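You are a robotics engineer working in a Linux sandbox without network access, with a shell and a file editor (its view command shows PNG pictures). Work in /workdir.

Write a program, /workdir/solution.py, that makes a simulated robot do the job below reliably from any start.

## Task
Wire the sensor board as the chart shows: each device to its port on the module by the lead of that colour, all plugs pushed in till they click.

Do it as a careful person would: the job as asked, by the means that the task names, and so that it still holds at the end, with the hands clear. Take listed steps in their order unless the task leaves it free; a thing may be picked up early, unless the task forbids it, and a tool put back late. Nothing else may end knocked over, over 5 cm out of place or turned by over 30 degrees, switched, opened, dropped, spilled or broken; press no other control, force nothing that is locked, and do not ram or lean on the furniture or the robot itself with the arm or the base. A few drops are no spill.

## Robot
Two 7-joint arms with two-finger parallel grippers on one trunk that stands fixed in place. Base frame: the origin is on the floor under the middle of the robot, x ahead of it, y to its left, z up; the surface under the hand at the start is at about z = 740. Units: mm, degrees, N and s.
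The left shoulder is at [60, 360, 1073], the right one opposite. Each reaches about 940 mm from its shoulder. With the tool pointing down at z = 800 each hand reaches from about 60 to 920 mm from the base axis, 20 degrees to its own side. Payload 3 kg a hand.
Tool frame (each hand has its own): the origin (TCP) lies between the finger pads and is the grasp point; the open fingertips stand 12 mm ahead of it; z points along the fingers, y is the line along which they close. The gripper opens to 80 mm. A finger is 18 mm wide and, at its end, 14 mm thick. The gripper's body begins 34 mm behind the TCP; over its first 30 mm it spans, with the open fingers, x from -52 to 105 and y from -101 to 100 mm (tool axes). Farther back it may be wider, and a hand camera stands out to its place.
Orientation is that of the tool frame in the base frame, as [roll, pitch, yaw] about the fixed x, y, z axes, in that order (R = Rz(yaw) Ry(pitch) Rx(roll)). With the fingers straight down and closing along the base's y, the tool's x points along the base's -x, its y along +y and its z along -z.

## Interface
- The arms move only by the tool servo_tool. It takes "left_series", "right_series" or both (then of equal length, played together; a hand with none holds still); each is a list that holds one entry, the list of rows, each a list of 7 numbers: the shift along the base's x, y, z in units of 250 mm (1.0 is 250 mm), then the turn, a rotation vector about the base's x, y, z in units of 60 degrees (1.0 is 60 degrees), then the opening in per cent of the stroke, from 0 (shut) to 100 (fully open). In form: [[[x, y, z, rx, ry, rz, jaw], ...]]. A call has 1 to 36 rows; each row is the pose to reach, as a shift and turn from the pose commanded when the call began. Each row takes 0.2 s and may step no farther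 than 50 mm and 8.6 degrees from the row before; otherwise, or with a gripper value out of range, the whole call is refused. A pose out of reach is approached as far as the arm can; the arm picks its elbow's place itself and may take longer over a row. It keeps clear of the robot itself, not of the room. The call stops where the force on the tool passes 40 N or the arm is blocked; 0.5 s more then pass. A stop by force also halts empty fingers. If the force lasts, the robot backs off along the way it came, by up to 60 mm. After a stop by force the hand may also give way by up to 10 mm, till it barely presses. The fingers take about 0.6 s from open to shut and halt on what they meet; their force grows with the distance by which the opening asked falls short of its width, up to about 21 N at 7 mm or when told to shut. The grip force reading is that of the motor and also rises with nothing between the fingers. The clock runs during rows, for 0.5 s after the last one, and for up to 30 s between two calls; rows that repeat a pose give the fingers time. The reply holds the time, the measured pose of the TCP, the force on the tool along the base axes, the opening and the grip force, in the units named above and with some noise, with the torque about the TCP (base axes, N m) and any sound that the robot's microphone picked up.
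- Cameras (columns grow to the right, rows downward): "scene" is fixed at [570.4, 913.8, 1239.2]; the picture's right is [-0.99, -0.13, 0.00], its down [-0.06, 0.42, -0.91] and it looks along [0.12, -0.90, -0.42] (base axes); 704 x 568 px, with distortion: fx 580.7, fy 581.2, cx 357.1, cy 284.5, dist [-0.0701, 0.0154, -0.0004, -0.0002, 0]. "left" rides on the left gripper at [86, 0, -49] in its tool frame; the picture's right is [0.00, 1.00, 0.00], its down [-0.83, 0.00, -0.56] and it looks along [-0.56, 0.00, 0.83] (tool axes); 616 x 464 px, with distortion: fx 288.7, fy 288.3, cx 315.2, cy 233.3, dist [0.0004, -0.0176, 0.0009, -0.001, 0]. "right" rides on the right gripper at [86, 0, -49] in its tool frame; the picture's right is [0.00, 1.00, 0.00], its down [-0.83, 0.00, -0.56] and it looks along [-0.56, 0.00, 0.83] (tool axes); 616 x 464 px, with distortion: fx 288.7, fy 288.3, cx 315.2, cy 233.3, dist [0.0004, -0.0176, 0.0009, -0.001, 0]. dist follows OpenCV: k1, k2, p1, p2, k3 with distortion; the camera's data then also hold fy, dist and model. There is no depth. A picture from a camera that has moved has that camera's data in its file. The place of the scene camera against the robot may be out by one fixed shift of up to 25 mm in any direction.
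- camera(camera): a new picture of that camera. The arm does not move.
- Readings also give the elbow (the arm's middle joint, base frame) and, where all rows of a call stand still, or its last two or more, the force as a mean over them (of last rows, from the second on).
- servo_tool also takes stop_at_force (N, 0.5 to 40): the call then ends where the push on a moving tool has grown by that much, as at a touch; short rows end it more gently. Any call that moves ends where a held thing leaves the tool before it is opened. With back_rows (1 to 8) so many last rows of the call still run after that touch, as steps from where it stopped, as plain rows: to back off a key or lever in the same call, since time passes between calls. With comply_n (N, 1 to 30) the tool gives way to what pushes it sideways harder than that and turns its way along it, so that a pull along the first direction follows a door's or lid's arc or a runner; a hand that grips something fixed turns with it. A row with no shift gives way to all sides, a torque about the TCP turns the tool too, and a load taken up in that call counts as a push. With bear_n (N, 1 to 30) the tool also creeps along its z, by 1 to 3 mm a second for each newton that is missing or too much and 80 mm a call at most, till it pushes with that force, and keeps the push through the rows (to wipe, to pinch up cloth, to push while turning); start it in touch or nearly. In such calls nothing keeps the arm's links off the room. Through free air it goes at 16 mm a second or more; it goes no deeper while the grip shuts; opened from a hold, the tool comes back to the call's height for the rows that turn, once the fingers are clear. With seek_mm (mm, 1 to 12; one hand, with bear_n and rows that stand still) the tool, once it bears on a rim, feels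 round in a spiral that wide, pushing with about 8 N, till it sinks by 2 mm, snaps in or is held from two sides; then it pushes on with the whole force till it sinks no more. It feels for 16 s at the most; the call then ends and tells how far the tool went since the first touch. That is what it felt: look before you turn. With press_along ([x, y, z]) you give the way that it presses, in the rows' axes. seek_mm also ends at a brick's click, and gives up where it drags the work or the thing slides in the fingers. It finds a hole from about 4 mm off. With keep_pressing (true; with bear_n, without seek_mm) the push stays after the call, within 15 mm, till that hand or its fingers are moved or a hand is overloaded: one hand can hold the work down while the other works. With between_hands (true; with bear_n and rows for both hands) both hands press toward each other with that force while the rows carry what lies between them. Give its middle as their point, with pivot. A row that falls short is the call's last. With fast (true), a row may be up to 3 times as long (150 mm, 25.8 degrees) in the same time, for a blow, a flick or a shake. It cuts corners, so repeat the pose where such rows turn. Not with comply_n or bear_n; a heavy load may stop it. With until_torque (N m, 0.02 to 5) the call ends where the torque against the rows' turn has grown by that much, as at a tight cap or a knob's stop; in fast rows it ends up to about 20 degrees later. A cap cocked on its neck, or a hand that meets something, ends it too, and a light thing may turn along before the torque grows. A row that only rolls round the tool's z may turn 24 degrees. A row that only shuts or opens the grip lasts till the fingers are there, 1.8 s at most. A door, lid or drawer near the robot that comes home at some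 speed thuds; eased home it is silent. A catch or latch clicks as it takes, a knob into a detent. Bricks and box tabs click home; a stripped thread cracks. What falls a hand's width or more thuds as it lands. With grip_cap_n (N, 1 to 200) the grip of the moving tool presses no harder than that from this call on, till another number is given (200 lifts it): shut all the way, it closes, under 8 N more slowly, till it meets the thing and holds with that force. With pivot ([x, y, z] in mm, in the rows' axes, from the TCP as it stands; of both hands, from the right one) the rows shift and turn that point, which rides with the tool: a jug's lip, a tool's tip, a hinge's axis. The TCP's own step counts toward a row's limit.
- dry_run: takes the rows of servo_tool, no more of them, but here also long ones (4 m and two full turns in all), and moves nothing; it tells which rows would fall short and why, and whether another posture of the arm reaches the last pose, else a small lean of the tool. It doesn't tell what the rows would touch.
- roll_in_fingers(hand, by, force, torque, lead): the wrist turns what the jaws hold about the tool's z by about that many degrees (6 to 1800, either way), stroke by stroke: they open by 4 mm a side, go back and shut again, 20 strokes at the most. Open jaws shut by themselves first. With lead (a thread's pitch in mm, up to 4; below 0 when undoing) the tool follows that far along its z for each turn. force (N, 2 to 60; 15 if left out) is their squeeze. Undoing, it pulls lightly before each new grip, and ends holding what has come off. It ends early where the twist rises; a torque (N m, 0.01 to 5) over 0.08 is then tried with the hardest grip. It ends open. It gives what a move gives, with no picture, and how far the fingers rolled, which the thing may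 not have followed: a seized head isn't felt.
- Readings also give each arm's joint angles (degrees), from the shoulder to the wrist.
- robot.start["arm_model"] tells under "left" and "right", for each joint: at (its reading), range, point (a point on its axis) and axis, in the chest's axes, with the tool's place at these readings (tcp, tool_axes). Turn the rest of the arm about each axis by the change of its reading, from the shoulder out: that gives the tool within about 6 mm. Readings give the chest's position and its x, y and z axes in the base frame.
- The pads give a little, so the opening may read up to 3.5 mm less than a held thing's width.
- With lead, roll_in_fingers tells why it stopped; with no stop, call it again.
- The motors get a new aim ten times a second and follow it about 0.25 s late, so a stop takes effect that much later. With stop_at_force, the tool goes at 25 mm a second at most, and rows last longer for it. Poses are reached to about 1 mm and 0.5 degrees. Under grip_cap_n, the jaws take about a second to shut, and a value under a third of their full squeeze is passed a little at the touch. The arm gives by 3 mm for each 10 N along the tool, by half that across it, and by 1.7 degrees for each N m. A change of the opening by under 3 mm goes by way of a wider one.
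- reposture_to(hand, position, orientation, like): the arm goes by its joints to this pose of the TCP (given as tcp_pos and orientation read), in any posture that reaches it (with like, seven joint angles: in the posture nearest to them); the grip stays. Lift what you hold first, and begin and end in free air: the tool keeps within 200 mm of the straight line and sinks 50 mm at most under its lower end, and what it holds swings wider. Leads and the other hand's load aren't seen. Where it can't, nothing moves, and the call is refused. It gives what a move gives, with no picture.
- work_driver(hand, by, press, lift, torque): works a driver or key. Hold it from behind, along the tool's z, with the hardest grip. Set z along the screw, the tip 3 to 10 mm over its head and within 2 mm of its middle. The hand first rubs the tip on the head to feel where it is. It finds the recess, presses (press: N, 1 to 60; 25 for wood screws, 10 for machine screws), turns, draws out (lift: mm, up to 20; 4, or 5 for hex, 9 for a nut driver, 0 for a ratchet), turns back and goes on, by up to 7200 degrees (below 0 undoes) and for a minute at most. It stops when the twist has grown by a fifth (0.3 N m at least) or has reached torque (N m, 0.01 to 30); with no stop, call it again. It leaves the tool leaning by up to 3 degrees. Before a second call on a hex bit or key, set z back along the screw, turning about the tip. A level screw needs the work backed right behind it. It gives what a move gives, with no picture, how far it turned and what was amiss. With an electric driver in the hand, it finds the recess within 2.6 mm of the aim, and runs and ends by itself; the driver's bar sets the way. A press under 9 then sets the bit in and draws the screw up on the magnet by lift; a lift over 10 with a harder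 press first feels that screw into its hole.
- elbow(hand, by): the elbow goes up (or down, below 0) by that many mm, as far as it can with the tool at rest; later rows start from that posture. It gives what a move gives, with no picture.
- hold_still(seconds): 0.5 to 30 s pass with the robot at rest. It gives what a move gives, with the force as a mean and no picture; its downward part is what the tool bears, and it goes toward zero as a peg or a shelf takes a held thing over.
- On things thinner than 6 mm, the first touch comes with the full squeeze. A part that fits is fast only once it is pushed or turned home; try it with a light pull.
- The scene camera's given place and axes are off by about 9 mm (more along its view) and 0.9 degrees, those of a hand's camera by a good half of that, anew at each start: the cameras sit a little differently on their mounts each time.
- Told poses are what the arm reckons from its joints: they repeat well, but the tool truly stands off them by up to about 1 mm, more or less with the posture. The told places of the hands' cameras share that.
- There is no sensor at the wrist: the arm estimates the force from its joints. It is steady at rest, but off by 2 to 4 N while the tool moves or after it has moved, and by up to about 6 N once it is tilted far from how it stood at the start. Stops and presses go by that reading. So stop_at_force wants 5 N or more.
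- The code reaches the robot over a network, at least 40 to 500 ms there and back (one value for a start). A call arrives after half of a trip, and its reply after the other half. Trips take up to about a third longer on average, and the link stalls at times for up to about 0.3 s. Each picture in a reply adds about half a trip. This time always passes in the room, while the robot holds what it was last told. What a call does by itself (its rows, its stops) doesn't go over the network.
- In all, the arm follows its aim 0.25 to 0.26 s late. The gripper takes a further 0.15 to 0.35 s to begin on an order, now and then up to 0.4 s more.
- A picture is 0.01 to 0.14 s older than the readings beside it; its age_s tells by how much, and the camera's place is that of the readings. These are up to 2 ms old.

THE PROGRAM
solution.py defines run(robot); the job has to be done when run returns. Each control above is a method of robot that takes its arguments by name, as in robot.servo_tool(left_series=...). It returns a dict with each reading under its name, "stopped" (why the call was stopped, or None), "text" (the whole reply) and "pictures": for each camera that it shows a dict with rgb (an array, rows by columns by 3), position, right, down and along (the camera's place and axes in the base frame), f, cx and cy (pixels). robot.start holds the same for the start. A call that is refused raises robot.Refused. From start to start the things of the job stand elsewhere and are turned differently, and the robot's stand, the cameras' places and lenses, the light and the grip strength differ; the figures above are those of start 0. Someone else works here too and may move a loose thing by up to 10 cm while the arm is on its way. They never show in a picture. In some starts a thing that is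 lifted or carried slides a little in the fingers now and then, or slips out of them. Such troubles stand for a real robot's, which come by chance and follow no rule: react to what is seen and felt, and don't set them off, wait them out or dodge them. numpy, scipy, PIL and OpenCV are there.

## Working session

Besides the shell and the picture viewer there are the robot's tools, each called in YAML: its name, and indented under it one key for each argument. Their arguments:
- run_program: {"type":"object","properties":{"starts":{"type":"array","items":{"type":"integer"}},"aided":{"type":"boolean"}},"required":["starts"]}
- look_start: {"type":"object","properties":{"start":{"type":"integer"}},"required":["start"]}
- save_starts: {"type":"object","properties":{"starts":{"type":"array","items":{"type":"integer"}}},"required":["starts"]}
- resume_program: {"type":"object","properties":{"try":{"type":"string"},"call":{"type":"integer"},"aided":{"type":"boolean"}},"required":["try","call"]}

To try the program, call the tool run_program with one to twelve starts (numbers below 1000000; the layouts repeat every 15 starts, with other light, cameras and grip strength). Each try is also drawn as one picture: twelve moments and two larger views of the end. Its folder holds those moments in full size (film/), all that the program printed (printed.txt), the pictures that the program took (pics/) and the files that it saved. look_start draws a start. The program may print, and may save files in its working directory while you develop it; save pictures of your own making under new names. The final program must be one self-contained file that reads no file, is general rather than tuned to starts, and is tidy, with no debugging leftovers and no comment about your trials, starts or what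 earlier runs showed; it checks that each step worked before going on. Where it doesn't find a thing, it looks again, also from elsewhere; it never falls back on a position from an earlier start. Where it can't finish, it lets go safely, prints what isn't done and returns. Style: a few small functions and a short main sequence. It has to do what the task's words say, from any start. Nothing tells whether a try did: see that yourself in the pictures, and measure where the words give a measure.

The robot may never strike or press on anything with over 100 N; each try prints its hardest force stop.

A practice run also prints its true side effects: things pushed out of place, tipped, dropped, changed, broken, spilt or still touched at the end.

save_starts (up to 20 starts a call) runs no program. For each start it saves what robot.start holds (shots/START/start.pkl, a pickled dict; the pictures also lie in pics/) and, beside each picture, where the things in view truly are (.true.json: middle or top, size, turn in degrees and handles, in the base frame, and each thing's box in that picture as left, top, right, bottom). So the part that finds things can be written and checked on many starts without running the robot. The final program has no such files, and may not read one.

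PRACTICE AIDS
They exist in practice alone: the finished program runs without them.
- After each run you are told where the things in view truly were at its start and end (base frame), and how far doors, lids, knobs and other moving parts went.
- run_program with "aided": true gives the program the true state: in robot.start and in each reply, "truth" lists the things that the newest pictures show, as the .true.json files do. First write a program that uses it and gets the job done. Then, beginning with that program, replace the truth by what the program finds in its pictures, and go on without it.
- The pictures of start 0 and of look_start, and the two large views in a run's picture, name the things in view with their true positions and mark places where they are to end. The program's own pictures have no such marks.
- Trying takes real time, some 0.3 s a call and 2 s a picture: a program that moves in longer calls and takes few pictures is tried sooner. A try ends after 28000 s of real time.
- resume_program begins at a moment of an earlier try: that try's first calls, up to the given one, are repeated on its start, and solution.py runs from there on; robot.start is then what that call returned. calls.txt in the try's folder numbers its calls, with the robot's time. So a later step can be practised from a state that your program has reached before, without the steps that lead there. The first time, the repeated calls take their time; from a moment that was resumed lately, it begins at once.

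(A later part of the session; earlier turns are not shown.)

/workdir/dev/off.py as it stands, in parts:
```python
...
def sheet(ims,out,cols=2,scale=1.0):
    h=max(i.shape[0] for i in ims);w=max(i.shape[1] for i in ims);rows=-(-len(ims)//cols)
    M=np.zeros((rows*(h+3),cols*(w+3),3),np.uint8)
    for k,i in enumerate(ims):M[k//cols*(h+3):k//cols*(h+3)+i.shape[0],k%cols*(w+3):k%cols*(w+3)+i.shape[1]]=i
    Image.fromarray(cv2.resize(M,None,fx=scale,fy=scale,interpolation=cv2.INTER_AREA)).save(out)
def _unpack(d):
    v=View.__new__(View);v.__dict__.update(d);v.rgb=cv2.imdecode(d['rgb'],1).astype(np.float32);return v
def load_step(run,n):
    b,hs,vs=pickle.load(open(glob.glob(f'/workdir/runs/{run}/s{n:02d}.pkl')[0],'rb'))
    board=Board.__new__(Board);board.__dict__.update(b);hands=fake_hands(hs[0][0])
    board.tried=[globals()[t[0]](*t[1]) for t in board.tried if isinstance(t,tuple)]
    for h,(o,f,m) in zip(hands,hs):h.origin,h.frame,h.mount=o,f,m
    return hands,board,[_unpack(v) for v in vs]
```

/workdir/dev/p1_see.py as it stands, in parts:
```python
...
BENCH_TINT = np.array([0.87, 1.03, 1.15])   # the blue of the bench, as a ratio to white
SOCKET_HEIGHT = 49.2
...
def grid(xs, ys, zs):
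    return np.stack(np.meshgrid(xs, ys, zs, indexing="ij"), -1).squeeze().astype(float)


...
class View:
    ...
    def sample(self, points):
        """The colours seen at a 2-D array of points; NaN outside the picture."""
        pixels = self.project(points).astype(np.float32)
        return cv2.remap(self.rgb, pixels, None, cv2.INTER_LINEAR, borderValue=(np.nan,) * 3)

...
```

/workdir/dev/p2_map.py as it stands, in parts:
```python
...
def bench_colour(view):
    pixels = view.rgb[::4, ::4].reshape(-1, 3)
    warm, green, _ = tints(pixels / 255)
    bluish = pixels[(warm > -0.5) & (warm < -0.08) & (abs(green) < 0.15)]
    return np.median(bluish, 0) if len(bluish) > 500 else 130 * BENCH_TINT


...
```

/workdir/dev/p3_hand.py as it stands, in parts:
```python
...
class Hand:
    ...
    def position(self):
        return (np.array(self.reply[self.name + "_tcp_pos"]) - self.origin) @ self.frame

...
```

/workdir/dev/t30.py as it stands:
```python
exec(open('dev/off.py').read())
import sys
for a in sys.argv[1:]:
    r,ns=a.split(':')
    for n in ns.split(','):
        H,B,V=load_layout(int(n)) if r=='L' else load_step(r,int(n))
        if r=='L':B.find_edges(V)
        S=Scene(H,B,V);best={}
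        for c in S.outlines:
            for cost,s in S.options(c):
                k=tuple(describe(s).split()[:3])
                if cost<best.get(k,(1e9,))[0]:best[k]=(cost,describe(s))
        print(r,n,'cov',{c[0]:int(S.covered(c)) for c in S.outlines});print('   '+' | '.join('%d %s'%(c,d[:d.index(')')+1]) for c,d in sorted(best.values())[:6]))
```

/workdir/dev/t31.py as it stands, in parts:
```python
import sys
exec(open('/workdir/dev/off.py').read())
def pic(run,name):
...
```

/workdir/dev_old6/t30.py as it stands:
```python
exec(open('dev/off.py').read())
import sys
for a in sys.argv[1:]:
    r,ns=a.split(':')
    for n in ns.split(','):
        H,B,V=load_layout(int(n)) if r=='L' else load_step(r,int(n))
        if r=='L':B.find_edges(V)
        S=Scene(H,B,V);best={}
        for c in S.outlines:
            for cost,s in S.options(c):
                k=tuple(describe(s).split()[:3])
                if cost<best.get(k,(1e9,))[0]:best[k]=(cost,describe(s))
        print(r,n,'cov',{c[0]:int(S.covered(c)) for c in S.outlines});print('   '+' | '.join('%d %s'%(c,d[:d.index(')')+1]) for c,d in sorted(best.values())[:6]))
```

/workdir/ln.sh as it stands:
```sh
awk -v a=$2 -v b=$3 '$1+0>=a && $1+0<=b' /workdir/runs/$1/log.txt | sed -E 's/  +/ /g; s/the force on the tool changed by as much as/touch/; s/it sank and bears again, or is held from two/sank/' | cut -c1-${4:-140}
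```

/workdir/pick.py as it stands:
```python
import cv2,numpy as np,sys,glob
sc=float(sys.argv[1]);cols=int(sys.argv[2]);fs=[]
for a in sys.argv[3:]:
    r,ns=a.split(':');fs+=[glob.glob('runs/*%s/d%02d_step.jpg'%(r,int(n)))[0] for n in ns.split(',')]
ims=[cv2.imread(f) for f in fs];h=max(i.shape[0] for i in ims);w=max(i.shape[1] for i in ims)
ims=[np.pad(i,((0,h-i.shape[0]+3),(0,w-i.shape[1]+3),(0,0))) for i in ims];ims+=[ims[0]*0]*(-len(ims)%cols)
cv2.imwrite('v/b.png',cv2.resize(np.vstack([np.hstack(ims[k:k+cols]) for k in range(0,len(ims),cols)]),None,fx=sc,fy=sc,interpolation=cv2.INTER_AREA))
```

```bash
cd /workdir && grep -h passed runs/029*/log.txt | cut -c1-60; cat > dev/t34.py <<'EOF'
exec(open('/workdir/dev/off.py').read())
import sys
from multiprocessing import Pool
def edge(views,socket):
    view=min(views,key=lambda v:abs(v.position[1]-socket[1]))
    xs=np.arange(-28,-2,0.1)
    strip=grid(xs,socket[1]+np.arange(-3,3.1,0.5),[SOCKET_HEIGHT+7])
    pale=(view.sample(strip)/bench_colour(view)*BENCH_TINT).min(-1).mean(1)
    g=ndimage.gaussian_filter1d(pale,12,order=1,mode='nearest')
    return -11-xs[g.argmax()]
def one(d):
    run=d.split('/')[-1];E={}
    for f in sorted(glob.glob(d+'/s??.pkl')):
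        H,B,V=load_step(run,int(f[-6:-4]))
        for k in B.filled:E.setdefault(k,[]).append(edge(V,B.sockets[k]))
    return run,E
R=Pool(8).map(one,sorted(glob.glob('/workdir/runs/02[568]_*')))
pickle.dump(R,open('/workdir/v/edges.pkl','wb'))
D=[]
for run,E in R:
    print(run[2:],'first',' '.join('%4.1f'%E[k][0] if k in E else '   -' for k in range(10)),'| shift',' '.join('%4.1f'%(E[k][-1]-E[k][0]) if k in E else '   -' for k in range(10)))
    for e in E.values():D+=list(np.array(e[1:8])-e[0])
print(np.percentile(D,[0,1,5,50,95,99,100]),len(D))
EOF
python3 dev/t34.py
```

```text
  114 r [ -14.  -145.5   62.4] h-0 E102.6 F [ 0 -1  2] g0.0 
  147 l [-13.7  65.1  62.3] h-0 E102.7 F [ 1 -1  0] g0.3 q [
  147 l [-14.2  66.4  68.9] h0 E96.1 F [ 2  3 -1] g1.5 q [-1
5_start60 first  0.5 -1.4 -0.4 -1.7 -0.7 -0.0 -0.0 -0.6  0.5 -0.0 | shift -0.1  0.6  0.0  0.5 -0.3  0.0  0.2  0.1  0.0  0.1
5_start61 first  0.4 -0.6 -0.8 -0.7  0.7 -0.1  0.1  0.5  0.2  0.5 | shift  1.3  0.0  0.3  0.0  0.2  0.1 -0.2 -0.1  0.0  0.1
5_start63 first  1.7  0.3 -0.2 -0.0  0.9  1.2  1.2  0.7  0.5 -0.2 | shift -0.4 -0.3  0.0 -0.1 -0.3  0.2  0.0  0.2  0.5  0.7
5_start64 first  0.5 -0.2 -0.7 -0.2 -0.3 -0.3 -0.6 -0.8 -0.0 -0.7 | shift -0.1 -0.4  0.0 -0.4 -0.2 -0.2  0.0  0.2 -0.1 -0.1
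5_start65 first  1.4 -0.3 -0.7 -0.4 -0.4  1.8 -1.0  0.6  0.1 -0.0 | shift  0.0  1.0  0.1 -0.1  0.0  0.1  0.2  0.0  0.0 -0.2
5_start66 first -0.6 -0.6 -2.0 -1.1 -1.6  1.7  0.6  1.3  0.6  0.2 | shift  0.4  0.0  0.4  0.0  0.1 -0.3  0.4  0.1  0.9  0.1
5_start67 first -0.0 -0.7 -0.5 -1.0 -0.7 -0.8 -1.1 -0.8 -0.0 -0.1 | shift  0.0 -0.2  0.0  0.1  0.2  0.2  0.2  0.0  0.0  0.0
5_start68 first  0.5 -0.5 -0.5 -0.6 -0.3 -0.4 -0.3 -0.2  0.1 -0.3 | shift  0.0  0.0 -0.1  0.3  0.0  0.2 -0.2  0.0 -0.1 -0.1
5_start70 first  0.1 -0.6 -0.9 -0.3 -0.1 -1.1 -1.0 -1.3 -0.9 -1.3 | shift  0.4  0.2  0.3  0.0  0.5  0.0 -0.1  0.1  0.1  0.2
5_start71 first  2.3  0.9  0.5  0.3  1.1 -0.9 -0.1 -1.1 -0.7 -0.7 | shift -0.2  0.1  0.1  0.6 -0.1  0.9  0.0  0.0  0.6  0.0
5_start73 first -0.0 -1.8 -1.3 -1.2 -1.3 -0.1 -0.2 -0.0 -0.1 -0.7 | shift  0.2  1.4  0.0  0.4  0.7  0.0 -0.4  0.0 -0.2  0.0
5_start74 first  0.5 -0.6 -0.7 -0.2 -0.4  0.3 -0.5 -0.1  1.6 -0.1 | shift  0.0 -0.2  0.0 -0.3  0.2 -0.4  0.0 -0.5 -0.7 -0.6
6_start75 first  1.3  0.1  0.2  0.1  0.5 -0.2 -0.4 -0.1  0.3 -0.5 | shift  0.2  0.0  0.0  0.0 -0.1 -0.2  0.0 -0.3 -0.7 -0.2
6_start77 first  1.2  0.8  0.4  0.9  0.8  0.9  0.9  0.6  1.0  0.1 | shift -0.1 -0.3 -0.5 -0.3 -0.4  0.0  0.1  0.1  0.0  0.1
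6_start78 first  0.6 -0.2 -1.0 -0.5 -0.4 -0.5  0.8 -0.7  0.1 -0.3 | shift -0.5 -0.3  0.0  0.0 -0.2  0.3  0.0  0.5  0.4  0.0
6_start79 first  1.1 -0.1 -0.8 -0.4 -0.4  2.1  1.6  1.5  2.0  0.8 | shift  0.0  0.0  0.0 -0.1  0.1  0.0  0.0  0.3  0.2  0.4
6_start80 first  1.4  0.3  0.5  0.9  1.6  0.1  0.4  0.6  0.9  1.0 | shift  0.3  0.0  0.2  0.0  0.2  0.2  0.0 -0.2  0.0 -0.3
6_start81 first  2.9  1.8  1.7  1.4  2.4  2.6  1.9  2.4  3.0  1.8 | shift -0.2  0.0  0.3  0.0 -0.1  0.0  0.3 -0.1  0.0  0.7
6_start83 first  0.7 -0.2 -0.7 -0.8 -0.5 -0.2  0.8  0.4  0.1  0.5 | shift -0.1 -0.2  0.0  0.0  0.1  0.4  0.0  0.0  0.4 -0.2
6_start84 first  1.0 -0.5 -0.0 -0.8 -0.0 -0.2  0.1 -0.8  0.2 -0.7 | shift  0.0  0.4  0.0  0.6  0.2  0.3  0.0  0.3  0.4  0.2
6_start85 first  0.6 -0.7 -0.8 -1.0 -0.8 -0.6 -0.6  0.5 -0.6 -1.0 | shift -0.3 -0.2  0.0 -0.1  0.0  0.1  0.0 -0.3 -0.1  0.0
6_start86 first    -    -  1.0    -    -    -  0.4    -    -    - | shift    -    -  0.0    -    -    -  0.0    -    -    -
6_start87 first  2.1 -0.4 -0.5 -0.8  0.2 -0.4 -0.8 -0.5  0.3 -0.5 | shift  0.0  0.2  0.2  0.2 -0.3  0.4  0.0  0.0 -0.3  0.0
6_start88 first  1.1  0.4  0.1  0.2  1.0 -0.4 -0.4 -0.7  0.3 -0.4 | shift -0.1  0.1  0.0  0.3 -0.1  0.2  0.0  0.2 -0.2  0.0
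8_start100 first -2.4    - -3.2    - -2.0  1.6  1.9  1.9  2.3  1.7 | shift  1.2    -  0.5    -  0.9  0.1 -0.2  0.2  0.0  0.2
8_start101 first  0.4 -1.0 -0.1 -1.4 -0.7 -0.9 -0.1 -0.5  0.8  0.3 | shift  0.2  0.0 -0.3  0.1  0.1  0.5  0.1  0.0 -0.2  0.0
8_start102 first  1.1 -0.2 -0.2 -0.1  0.5 -0.7 -0.2 -0.3  0.7 -0.7 | shift  0.3  0.0 -0.1  0.2  0.0  0.0 -0.1  0.0 -0.6  0.0
8_start103 first  1.5  1.8 -0.0 -0.3  0.3  0.3  0.7  0.2  0.8  0.6 | shift  0.0  0.0  0.1  0.2  0.0  0.4 -0.2  0.2  0.6  0.2
8_start104 first  0.8  0.7 -0.8 -0.3  0.2 -0.6 -0.5 -0.8 -0.0 -1.4 | shift -0.4 -0.4  0.0 -0.4  0.0  0.2  0.0  0.3  0.5  0.6
8_start116 first  2.5  1.6  2.0  1.4  2.0  1.5  0.8  1.1  2.2  0.8 | shift  0.2  0.2  0.2  0.2 -0.4 -0.1  0.6  0.0 -0.1  0.0
8_start91 first  1.5  1.7  0.2  0.3  1.3  0.5  1.0  1.7  0.5 -0.0 | shift  0.2  0.0 -0.1  0.0 -0.4  0.0 -0.2  0.1  0.0  0.0
8_start93 first -1.5 -2.2 -2.3 -1.9 -1.8 -0.8 -0.9 -0.8 -0.5 -0.0 | shift -0.3 -0.2 -0.1 -0.2  0.1  0.1  0.1  0.0  0.2  0.0
8_start94 first  1.3  0.4  0.2  0.3  0.2  1.8  2.0  2.0  2.7  2.1 | shift  0.2 -0.1  0.0 -0.2  0.1  0.6  0.0  0.2  0.4  0.2
8_start96 first  0.4 -0.8 -1.0 -0.0 -0.9  2.0  1.3  1.3  0.1  0.6 | shift  0.0 -0.1  0.0 -0.2  0.4 -0.1  0.0  1.4  1.2  2.3
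8_start97 first  0.4 -0.3 -0.1 -0.2 -0.2 -0.9 -1.0 -1.0 -0.3 -0.7 | shift  0.3  0.3  0.0  0.2  0.4  0.6  0.0 -0.1  2.3 -0.1
8_start98 first  0.8 -0.0 -0.4 -0.2  0.2 -0.4 -0.7 -0.1  0.1 -0.6 | shift -0.2 -0.4  0.0  0.0  0.0  0.3  0.3  0.0 -0.1  0.0
[-1.2 -0.6 -0.4  0.1  0.9  1.5  2.5] 970
```

```bash
cd /workdir && sh ln.sh 028_start96 399 408 140; echo; sh ln.sh 028_start96 473 481 140; echo; sh ln.sh 028_start96 544 550 140; echo; sh ln.sh 028_start91 322 331 140; echo; sh ln.sh 028_start102 208 218 140;  echo; sh ln.sh 028_start98 184 189 140; cat > dev/t35.py <<'EOF'
exec(open('/workdir/dev/off.py').read())
import sys
ims=[]
for f in sys.argv[1:]:
    f=glob.glob('runs/'+f)[0];d,p,a,n=pickle.load(open(f,'rb'));v=_unpack(d)
    im=np.ascontiguousarray(cv2.resize(v.rgb[200:440,215:415].astype(np.uint8),None,fx=1.5,fy=1.5));cv2.putText(im,f[9:],(2,14),0,.45,(255,255,0),1);ims.append(im)
sheet(ims,'v/a.png',6)
EOF
ls runs/028_start96/h1[456]* runs/028_start91/h09* runs/028_start102/h10*; python3 dev/t35.py '028_start96/h14_40*' '028_start96/h15_47*' '028_start96/h16_54[5-9]*' '028_start91/h09_32*' '028_start102/h10_2[01]*' '028_start102/h12*'
```

```text
 399 l [-38. 373. 164.1] h0 E1.1 F [ 0 -1 0] g28.7 q [ -53 41 50 114 -79 21 -126] 
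 400 l [-215.4 379.5 235.5] h0 E0.8 F [ 0 -1 1] g28.7 q [-118 17 105 150 -70 8 -129] 
 401 r [-100.3 107.8 119.8] h-0 E0.9 F [ 0 -2 3] g13.9 q [ 4 59 49 87 -88 51 -90] 
 403 r [-56.9 106.9 57.1] h0 E0.6 F [ 0 -1 3] g13.9 q [ 7 70 46 74 -91 48 -95] 
 404 r [-44.5 107.2 57.7] h0 E0.5 F [ 0 -1 3] g13.9 q [ 8 71 46 70 -90 48 -97] 
 405 r [-13.4 109.2 57.3] h-0 E31.2 F [-1 -1 3] g13.5 q [ 11 76 45 60 -88 48 -102] sank 
 406 r [-89.8 108.1 58.1] h-0 E1.0 F [ 1 -4 4] g13.5 q [ 7 65 45 81 -92 48 -89] 
 407 r [-89.8 108. 58.1] h-0 E0.1 F [ 1 -1 2] g27.7 q [ 7 65 45 81 -92 48 -89] 
 408 r [-105.1 107.4 137.5] h-0 E0.9 F [ 1 -1 2] g27.7 q [ 4 56 49 89 -86 51 -91] 

 473 l [-215. 380. 235.5] h-0 E0.5 F [ 1 -2 2] g27.7 q [-116 18 103 150 -73 9 -127] 
 474 r [-99.5 106.8 119. ] h-0 E0.7 F [-1 -1 3] g13.5 q [ 4 58 49 87 -88 51 -90] 
 476 r [-57.8 107.1 57.6] h0 E0.8 F [-1 -1 3] g13.5 q [ 7 70 46 74 -91 48 -95] 
 477 r [-44.2 107.6 57.4] h-0 E0.4 F [-1 -1 2] g13.5 q [ 8 72 46 70 -90 48 -97] 
 478 r [-13. 108.8 58.8] h-0 E31.3 F [ 0 -1 3] g12.5 q [ 11 75 45 61 -88 47 -102] sank 
 479 r [-90.1 107.4 57.4] h-0 E0.2 F [ 1 -1 2] g12.5 q [ 7 65 44 82 -92 48 -89] 
 480 r [-90. 107.2 57.2] h-0 E0.3 F [0 0 3] g27.7 q [ 7 65 44 82 -92 48 -89] 
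 481 r [-104.6 107.1 137.3] h-0 E0.4 F [0 0 3] g27.7 q [ 3 56 50 88 -86 52 -91] 

 544 l [-214.8 379.1 235.5] h-0 E1.1 F [ 0 -2 0] g28.1 q [-116 18 103 150 -73 9 -127] 
 545 r [-99.5 107.1 119.5] h0 E0.6 F [ 0 -2 4] g13.9 q [ 2 60 51 87 -90 52 -90] 
 547 r [-57. 108.3 57.4] h0 E1.1 F [-1 -1 4] g13.9 q [ 7 70 47 73 -92 50 -95] 
 548 r [-44.7 106.8 57.4] h0 E0.9 F [-2 0 3] g13.9 q [ 8 72 47 70 -91 49 -98] 
 549 r [-25. 107.9 62.4] h-0 E20.4 F [ 0 -2 3] g13.9 q [ 9 74 47 64 -88 50 -103] sank heard: snap 
 550 r [-24.9 107.9 62.5] h-0 E0.1 F [ 1 -2 4] g28.1 q [ 9 74 47 64 -88 50 -103] 

 323 l [-99.8 -58.5 118.5] h0 E1.0 F [ 0 1 -1] g13.8 q [ -98 -59 130 98 46 21 -164] 
 325 l [-56.9 -60.2 58.1] h0 E1.0 F [-1 0 0] g13.8 q [-107 -70 134 85 48 20 -164] 
 326 l [-44.5 -58.8 56.8] h-0 E1.0 F [-1 1 1] g13.8 q [-109 -71 134 82 48 21 -164] 
 327 l [-31.1 -60.4 58.8] h-0 E13.6 F [-1 0 -1] g13.8 q [-111 -72 133 78 47 24 -162] sank 
 328 l [-29.5 -60.5 56.5] h0 E2.3 F [-21 2 2] g13.8 q [-112 -72 133 77 46 25 -162] 
 329 l [-50.1 -57.5 55.8] h0 E7.2 F [0 0 0] g13.8 q [-108 -70 134 84 48 20 -163] FAR 
 330 l [-90.1 -60.3 57.3] h0 E1.1 F [ 1 1 -2] g13.8 q [-103 -66 135 92 49 18 -164] 
 331 l [-90.1 -60.3 57.5] h-0 E0.2 F [ 0 1 -1] g27.8 q [-103 -66 135 92 49 17 -165] 

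 208 both [-170.3 376.8 169.9] h-0 E0.7 g13.9 F[ 0 0 -2] [-170.4 96.7 170.1] h-10 E0.7 g13.7 F[0 1 0] 
 209 l [-99.8 375.4 119.4] h-0 E0.8 F [ 0 -1 0] g13.9 q [ -47 35 38 122 -98 10 -105] 
 211 l [-57.1 376.2 56.5] h0 E1.1 F [-3 -2 0] g13.9 q [ -42 48 35 109 -105 14 -102] 
 212 l [-43.9 376. 58.7] h0 E1.1 F [-2 1 0] g13.9 q [ -41 49 35 108 -100 14 -108] 
 213 l [-29.3 374.4 56.5] h0 E14.9 F [-2 -1 0] g14.1 q [ -40 51 35 105 -93 15 -113] sank 
 214 l [-26.7 374.9 56.7] h0 E3.0 F [-18 -2 -1] g13.9 q [ -40 51 35 105 -91 16 -116] 
 215 l [-51. 377.1 55.2] h0 E6.1 F [ 0 0 -2] g13.9 q [ -40 48 33 108 -104 12 -102] FAR 
 216 l [-90. 376.2 57.9] h0 E0.3 F [ 0 -1 -1] g13.9 q [ -42 44 34 114 -112 12 -93] 
 217 l [-89.9 376.2 57.5] h0 E0.4 F [-1 -1 0] g27.9 q [ -42 44 34 114 -112 12 -93] 
 218 l [-105.3 376.7 137. ] h0 E0.8 F [ 1 -1 -1] g27.9 q [ -46 30 36 124 -93 8 -107] 

 184 r [ -55.7 -180.7 119.8] h0 E0.3 F [0 0 0] g1.9 q [-34 48 52 110 -96 33 -99] 
 185 r [ -56.6 -181. 36.8] h0 E0.7 F [0 0 0] g1.9 q [ -29 57 46 106 -108 32 -91] 
 186 r [ -54.9 -181.4 33. ] h-0 E1.6 F [1 0 0] g1.9 q [ -29 58 45 105 -108 32 -91] 
 187 r [ -55.2 -181. 15. ] h-0 E4.1 F [2 0 0] g2.1 q [ -28 61 45 104 -111 33 -90] the force on the tool passed its limit at 40 
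 188 r [ -55. -181.3 15.9] h-0 E0.4 F [1 0 0] g1.9 q [ -28 60 45 104 -111 33 -90] 
 189 r [-104.8 -180.7 16.4] h-0 E0.5 F [1 0 0] g1.9 q [ -30 55 45 113 -116 33 -81] 
runs/028_start102/h10_210.pkl
runs/028_start102/h10_242.pkl
runs/028_start102/h10_251.pkl
runs/028_start91/h09_314.pkl
runs/028_start91/h09_324.pkl
runs/028_start96/h14_393.pkl
runs/028_start96/h14_402.pkl
runs/028_start96/h15_466.pkl
runs/028_start96/h15_475.pkl
runs/028_start96/h16_537.pkl
runs/028_start96/h16_546.pkl
```

View /workdir/v/a.png

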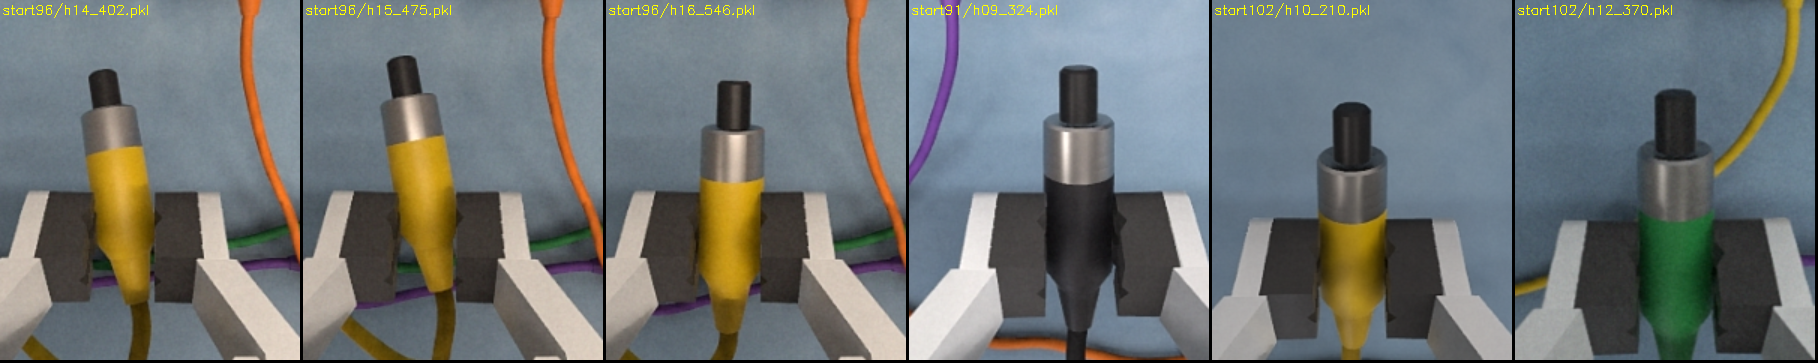

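```bash
cd /workdir && python3 dev/t30.py 028_start97:7,8,9,10; python3 pick.py 0.53 3 028_start97:6,7,8,9,10,11,12,13,14,15,17,19,21,22,23
```

```text
028_start97 7 cov {'y': 0, 'o': 0, 'g': 0, 'p': 0, 'b': 0}
   1939 rake l black (-39,144) | 2141 rake r black (-33,126) | 3025 hold r orange plug (-213,-326) | 3200 hold l green plug (-213,479) | 3200 hold l yellow plug (-171,481) | 3200 hold r green plug (-206,9)
028_start97 8 cov {'y': 1, 'o': 0, 'g': 0, 'p': 0, 'b': 0}
   2300 hold r orange plug (-213,-326) | 2410 rake r black (-17,-72) | 2659 rake l black (-44,-19) | 2756 hold l green plug (-213,479) | 2756 hold r green plug (-206,9) | 2756 hold r purple plug (-173,-324)
028_start97 9 cov {'y': 1, 'g': 0, 'p': 0, 'b': 0}
   2754 hold l green plug (-213,479) | 2754 hold r green plug (-206,9) | 2754 hold r purple plug (-173,-324) | 2904 hold l yellow plug (-170,485) | 2934 rake l black (-79,89) | 2981 rake r black (-79,89)
028_start97 10 cov {'y': 1, 'p': 0, 'b': 0}
   1924 rake l black (-87,122) | 2024 rake r black (-75,89) | 2770 hold r purple plug (-173,-325) | 2920 hold l yellow plug (-169,486)
```

View /workdir/v/b.png

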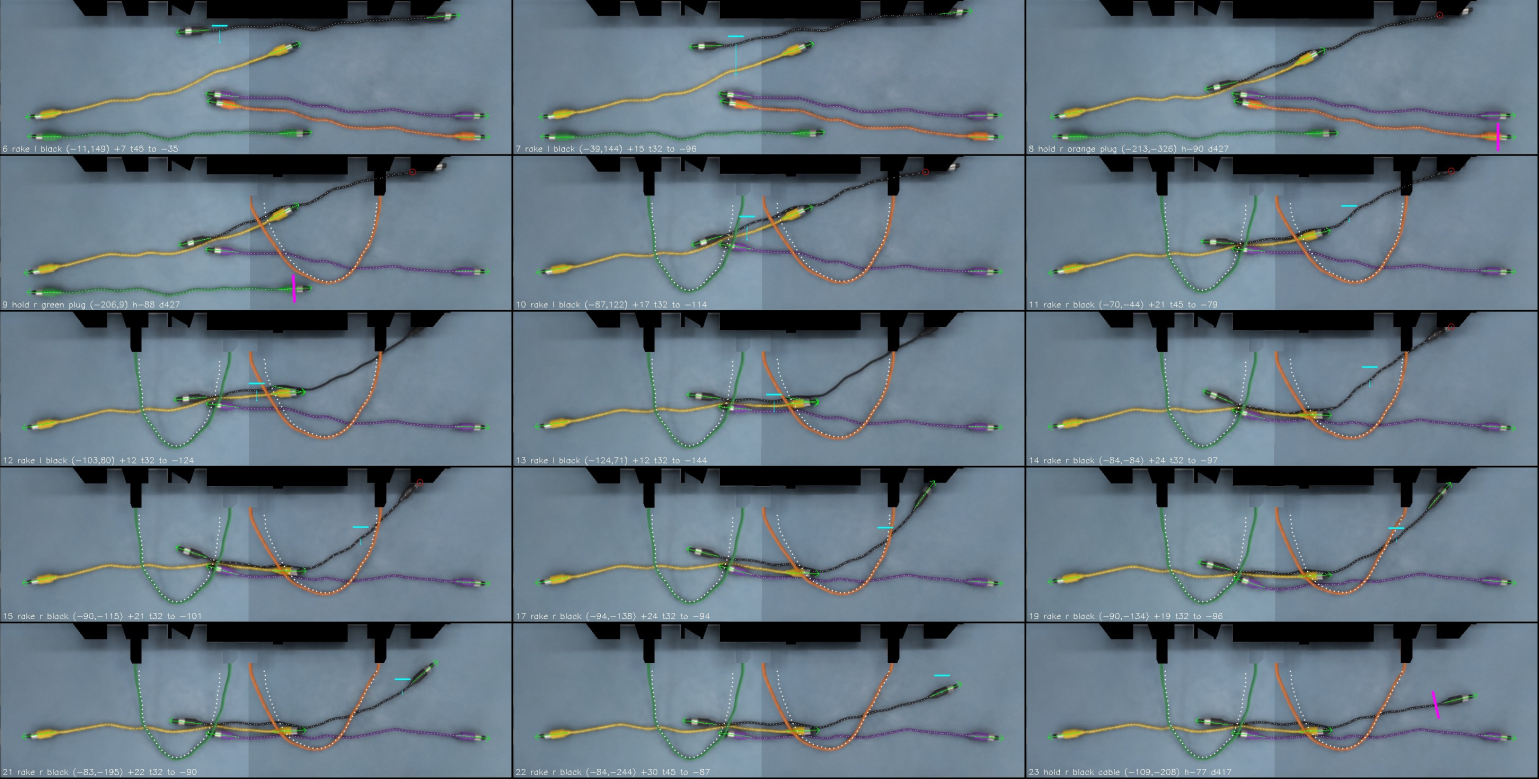

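```bash
cd /workdir && ls && cat mk.sh && wc -l dev/p*.py dev/vis.py dev/dbg.py && cat dev/p1_see.py
```

```text
__pycache__
dev
dev_old
dev_old2
dev_old3
dev_old4
dev_old5
dev_old6
flips.py
lg.py
lg.sh
lg2.sh
ln.sh
mk.sh
mont.py
pick.py
pics
runs
shots
solution.py
st.py
start0
v
cd /workdir; cat dev/p1_see.py dev/p2_map.py dev/p3_hand.py dev/p4_plan.py dev/p5_act.py dev/vis.py dev/dbg.py $@ > solution.py; python3 -m py_compile solution.py
  185 dev/p1_see.py
  201 dev/p2_map.py
  218 dev/p3_hand.py
  197 dev/p4_plan.py
  314 dev/p5_act.py
   30 dev/vis.py
   43 dev/dbg.py
 1188 total
"""Wire the sensor board as its chart shows.

Lengths are in mm and angles in degrees.  Once the board is found, all places are in its
frame: x = 0 on the socket faces (the robot stands at -x), y along the row, z = 0 on the bench.
"""
from collections import Counter, namedtuple
from contextlib import suppress
from itertools import permutations, product

import cv2
import numpy as np
from scipy import ndimage, sparse
from scipy.optimize import least_squares
from scipy.sparse.csgraph import dijkstra
from scipy.spatial import cKDTree
from scipy.spatial.transform import Rotation

COLOURS = ("yellow", "orange", "green", "purple", "black")
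BENCH_TINT = np.array([0.87, 1.03, 1.15])   # the blue of the bench, as a ratio to white
SOCKET_HEIGHT = 49.2
PLUG_RADIUS = 7.5
UP = np.array([0.0, 0.0, 1.0])

Plug = namedtuple("Plug", "middle heading")


class Stuck(Exception):
    """The job cannot go on."""


def toward(heading):
    angle = np.radians(heading)
    return np.stack([np.cos(angle), np.sin(angle), 0 * angle], -1)


def wrap(angle):
    return (angle + 180) % 360 - 180


def grid(xs, ys, zs):
    return np.stack(np.meshgrid(xs, ys, zs, indexing="ij"), -1).squeeze().astype(float)


# ---------------------------------------------------------------- cameras, sockets and chart

class View:
    """A picture and the camera that took it."""

    def __init__(self, picture, origin, frame, mount):
        u, _, vt = np.linalg.svd(np.array([picture[k] for k in ("right", "down", "along")], float).T)
        self.told = (np.array(picture["position"]) - origin) @ frame, frame.T @ u @ vt
        self.focal = np.array([picture["f"], picture["fy"]])
        self.centre = np.array([picture["cx"], picture["cy"]])
        self.distortion = picture["dist"]
        self.rgb = np.asarray(picture["rgb"], np.float32)
        self.remount(mount)

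    def remount(self, mount):
        """Correct the told camera pose by a shift and a turn in the camera's own axes."""
        position, axes = self.told
        self.position = position + axes @ mount[:3]
        self.axes = axes @ Rotation.from_rotvec(mount[3:], degrees=True).as_matrix()
        return self

    def project(self, points):
        local = (points - self.position) @ self.axes
        x, y = np.moveaxis(np.clip(local[..., :2] / np.maximum(local[..., 2:], 1.0), -1.5, 1.5), -1, 0)
        k1, k2, p1, p2, k3 = self.distortion
        rr = x * x + y * y
        radial = 1 + rr * (k1 + rr * (k2 + rr * k3))
        return np.stack([x * radial + 2 * p1 * x * y + p2 * (rr + 2 * x * x),
                         y * radial + 2 * p2 * x * y + p1 * (rr + 2 * y * y)], -1) * self.focal + self.centre

    def sample(self, points):
        """The colours seen at a 2-D array of points; NaN outside the picture."""
        pixels = self.project(points).astype(np.float32)
        return cv2.remap(self.rgb, pixels, None, cv2.INTER_LINEAR, borderValue=(np.nan,) * 3)

    def carry_to(self, points, axis, value):
        """Move points along their lines of sight until one coordinate has the given value."""
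        rays = points - self.position
        return self.position + rays * (value - self.position[axis]) / rays[..., axis, None]


def ring_centre(view, guess):
    """The point where the brightness gradients around a socket meet."""
    steps = np.arange(-13, 13.1, 0.25)
    offsets = grid([0], steps, steps)
    weight = np.clip(12 - np.linalg.norm(offsets, axis=-1), 0, 1)
    centre = guess.copy()
    for _ in range(5):
        grey = cv2.GaussianBlur(view.sample(centre + offsets).mean(-1), (0, 0), 2.5)
        if np.isnan(grey).any():
            return None
        along_y, along_z = np.gradient(grey)
        across = np.stack([along_z * weight, -along_y * weight], -1).reshape(-1, 2)
        centre[1:] += np.linalg.lstsq(across, (across * offsets[..., 1:].reshape(-1, 2)).sum(1), rcond=None)[0]
    return centre


def find_rings(view, face, height):
    """Points on the upright plane x = face where the view shows a dark hole in an even ring."""
    points = grid([face], np.arange(-500, 600), height + np.arange(-50, 50))
    grey = cv2.GaussianBlur(view.sample(points).mean(-1), (0, 0), 1.2)
    ring = np.array([np.roll(grey, np.round(7 * toward(a)[:2]).astype(int), (0, 1)) for a in np.arange(0, 360, 22.5)])
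    score = np.nan_to_num((ring.mean(0) - grey) / (ring.std(0) + 0.05 * ring.mean(0) + 1))
    peaks = points[(score > 5) & (score == ndimage.maximum_filter(score, 15))]
    return [centre for centre in (ring_centre(view, peak) for peak in peaks) if centre is not None]


def fit_row(shots, hands):
    """Fit the hands' camera mounts and a level row of sockets to the (hand, view) shots.

    Updates the mounts and returns the sockets that were seen more than once, left to right.
    """
    split = 6 * len(hands)
    fit = start = np.r_[np.concatenate([hand.mount for hand in hands]), 0, 0, SOCKET_HEIGHT]
    leeway = np.r_[np.tile([20, 20, 40, 2, 2, 2], len(hands)), 200, 200, 200]
    sightings = []

    def mount(fit, hand):
        return fit[:split].reshape(-1, 6)[hands.index(hand)]

    def row(fit):
        (face, skew, height), ys = fit[split:split + 3], fit[split + 3:]
        return np.c_[face + skew * ys / 100, ys, np.full(len(ys), height)]

    def misfit(fit):
        prior = (fit[:split + 3] - start) / leeway
        return np.concatenate([prior] + [(view.remount(mount(fit, hand)).project(row(fit)[which]) - pixels).ravel()
                                         for hand, view, which, pixels in sightings])

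    for hand, view in shots:
        face, _, height = fit[split:split + 3]
        rings = find_rings(view.remount(mount(fit, hand)), face, height)
        which, pixels = [], []
        for ring in rings:
            x, y, _ = view.carry_to(ring, 2, height)
            if abs(x - face) < 40:
                if not (abs(fit[split + 3:] - y) < 19).any():
                    fit = np.r_[fit, y]
                which.append(abs(fit[split + 3:] - y).argmin())
                pixels.append(view.project(ring))
        if which:
            sightings.append((hand, view, which, np.array(pixels)))
            fit = least_squares(misfit, fit, loss="soft_l1", f_scale=0.5).x
    for hand in hands:
        hand.mount = mount(fit, hand)
    seen = Counter(k for _, _, which, _ in sightings for k in which)
    sockets = row(fit)[[k for k in seen if seen[k] > 1]]
    return sockets[np.argsort(-sockets[:, 1])]


def tints(ratio):
    """Warmth (red over blue), greenness and brightness of colours given as a ratio to a backdrop."""
    red, green, blue = np.moveaxis(np.log(ratio + 0.02), -1, 0)
    return red - blue, green - (red + blue) / 2, ratio.mean(-1)


def colour_masks(ratio):
    """Where each lead colour, and bare metal, shows in colours given as a ratio to the bench."""
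    warm, green, bright = tints(ratio)
    neutral = (warm > 0.14) & (warm < 0.55) & (abs(green + 0.03) < 0.14)
    return {"yellow": (warm > 0.7) & (green > 0.16 * warm), "orange": (warm > 0.7) & (green <= 0.16 * warm),
            "green": (green > 0.25) & (green > 0.8 * warm), "purple": (green < -0.25) & (warm < 0.5),
            "black": neutral & (bright < 0.75), "metal": neutral & (bright >= 0.75)}


def read_chart(view, sockets):
    """The lead colour for each socket, from picture rows that cross one line below every socket."""
    rgb = cv2.GaussianBlur(view.rgb, (1, 3), 0)
    ratio = rgb / np.maximum(cv2.morphologyEx(rgb, cv2.MORPH_CLOSE, np.ones((1, 15))), 1)
    masks = colour_masks(ratio / BENCH_TINT)
    order = slice(None, None, -1 if view.axes[1, 0] > 0 else 1)
    votes = Counter()
    for row, shade in enumerate(ratio.min(-1)):
        runs, count = ndimage.label(shade < 0.6)
        if count != len(sockets):
            continue
        columns = np.ravel(ndimage.minimum_position(shade, runs, range(1, count + 1)))[order]
        colours = tuple(next((c for c in COLOURS if masks[c][row, column]), None) for column in columns)
        paired = None not in colours and set(Counter(colours).values()) == {2}
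        if paired and abs(np.corrcoef(columns, sockets[:, 1])[0, 1]) > 0.997:
            votes[colours] += 1
    return next((colours for colours, count in votes.most_common(1) if count >= 3), None)
```

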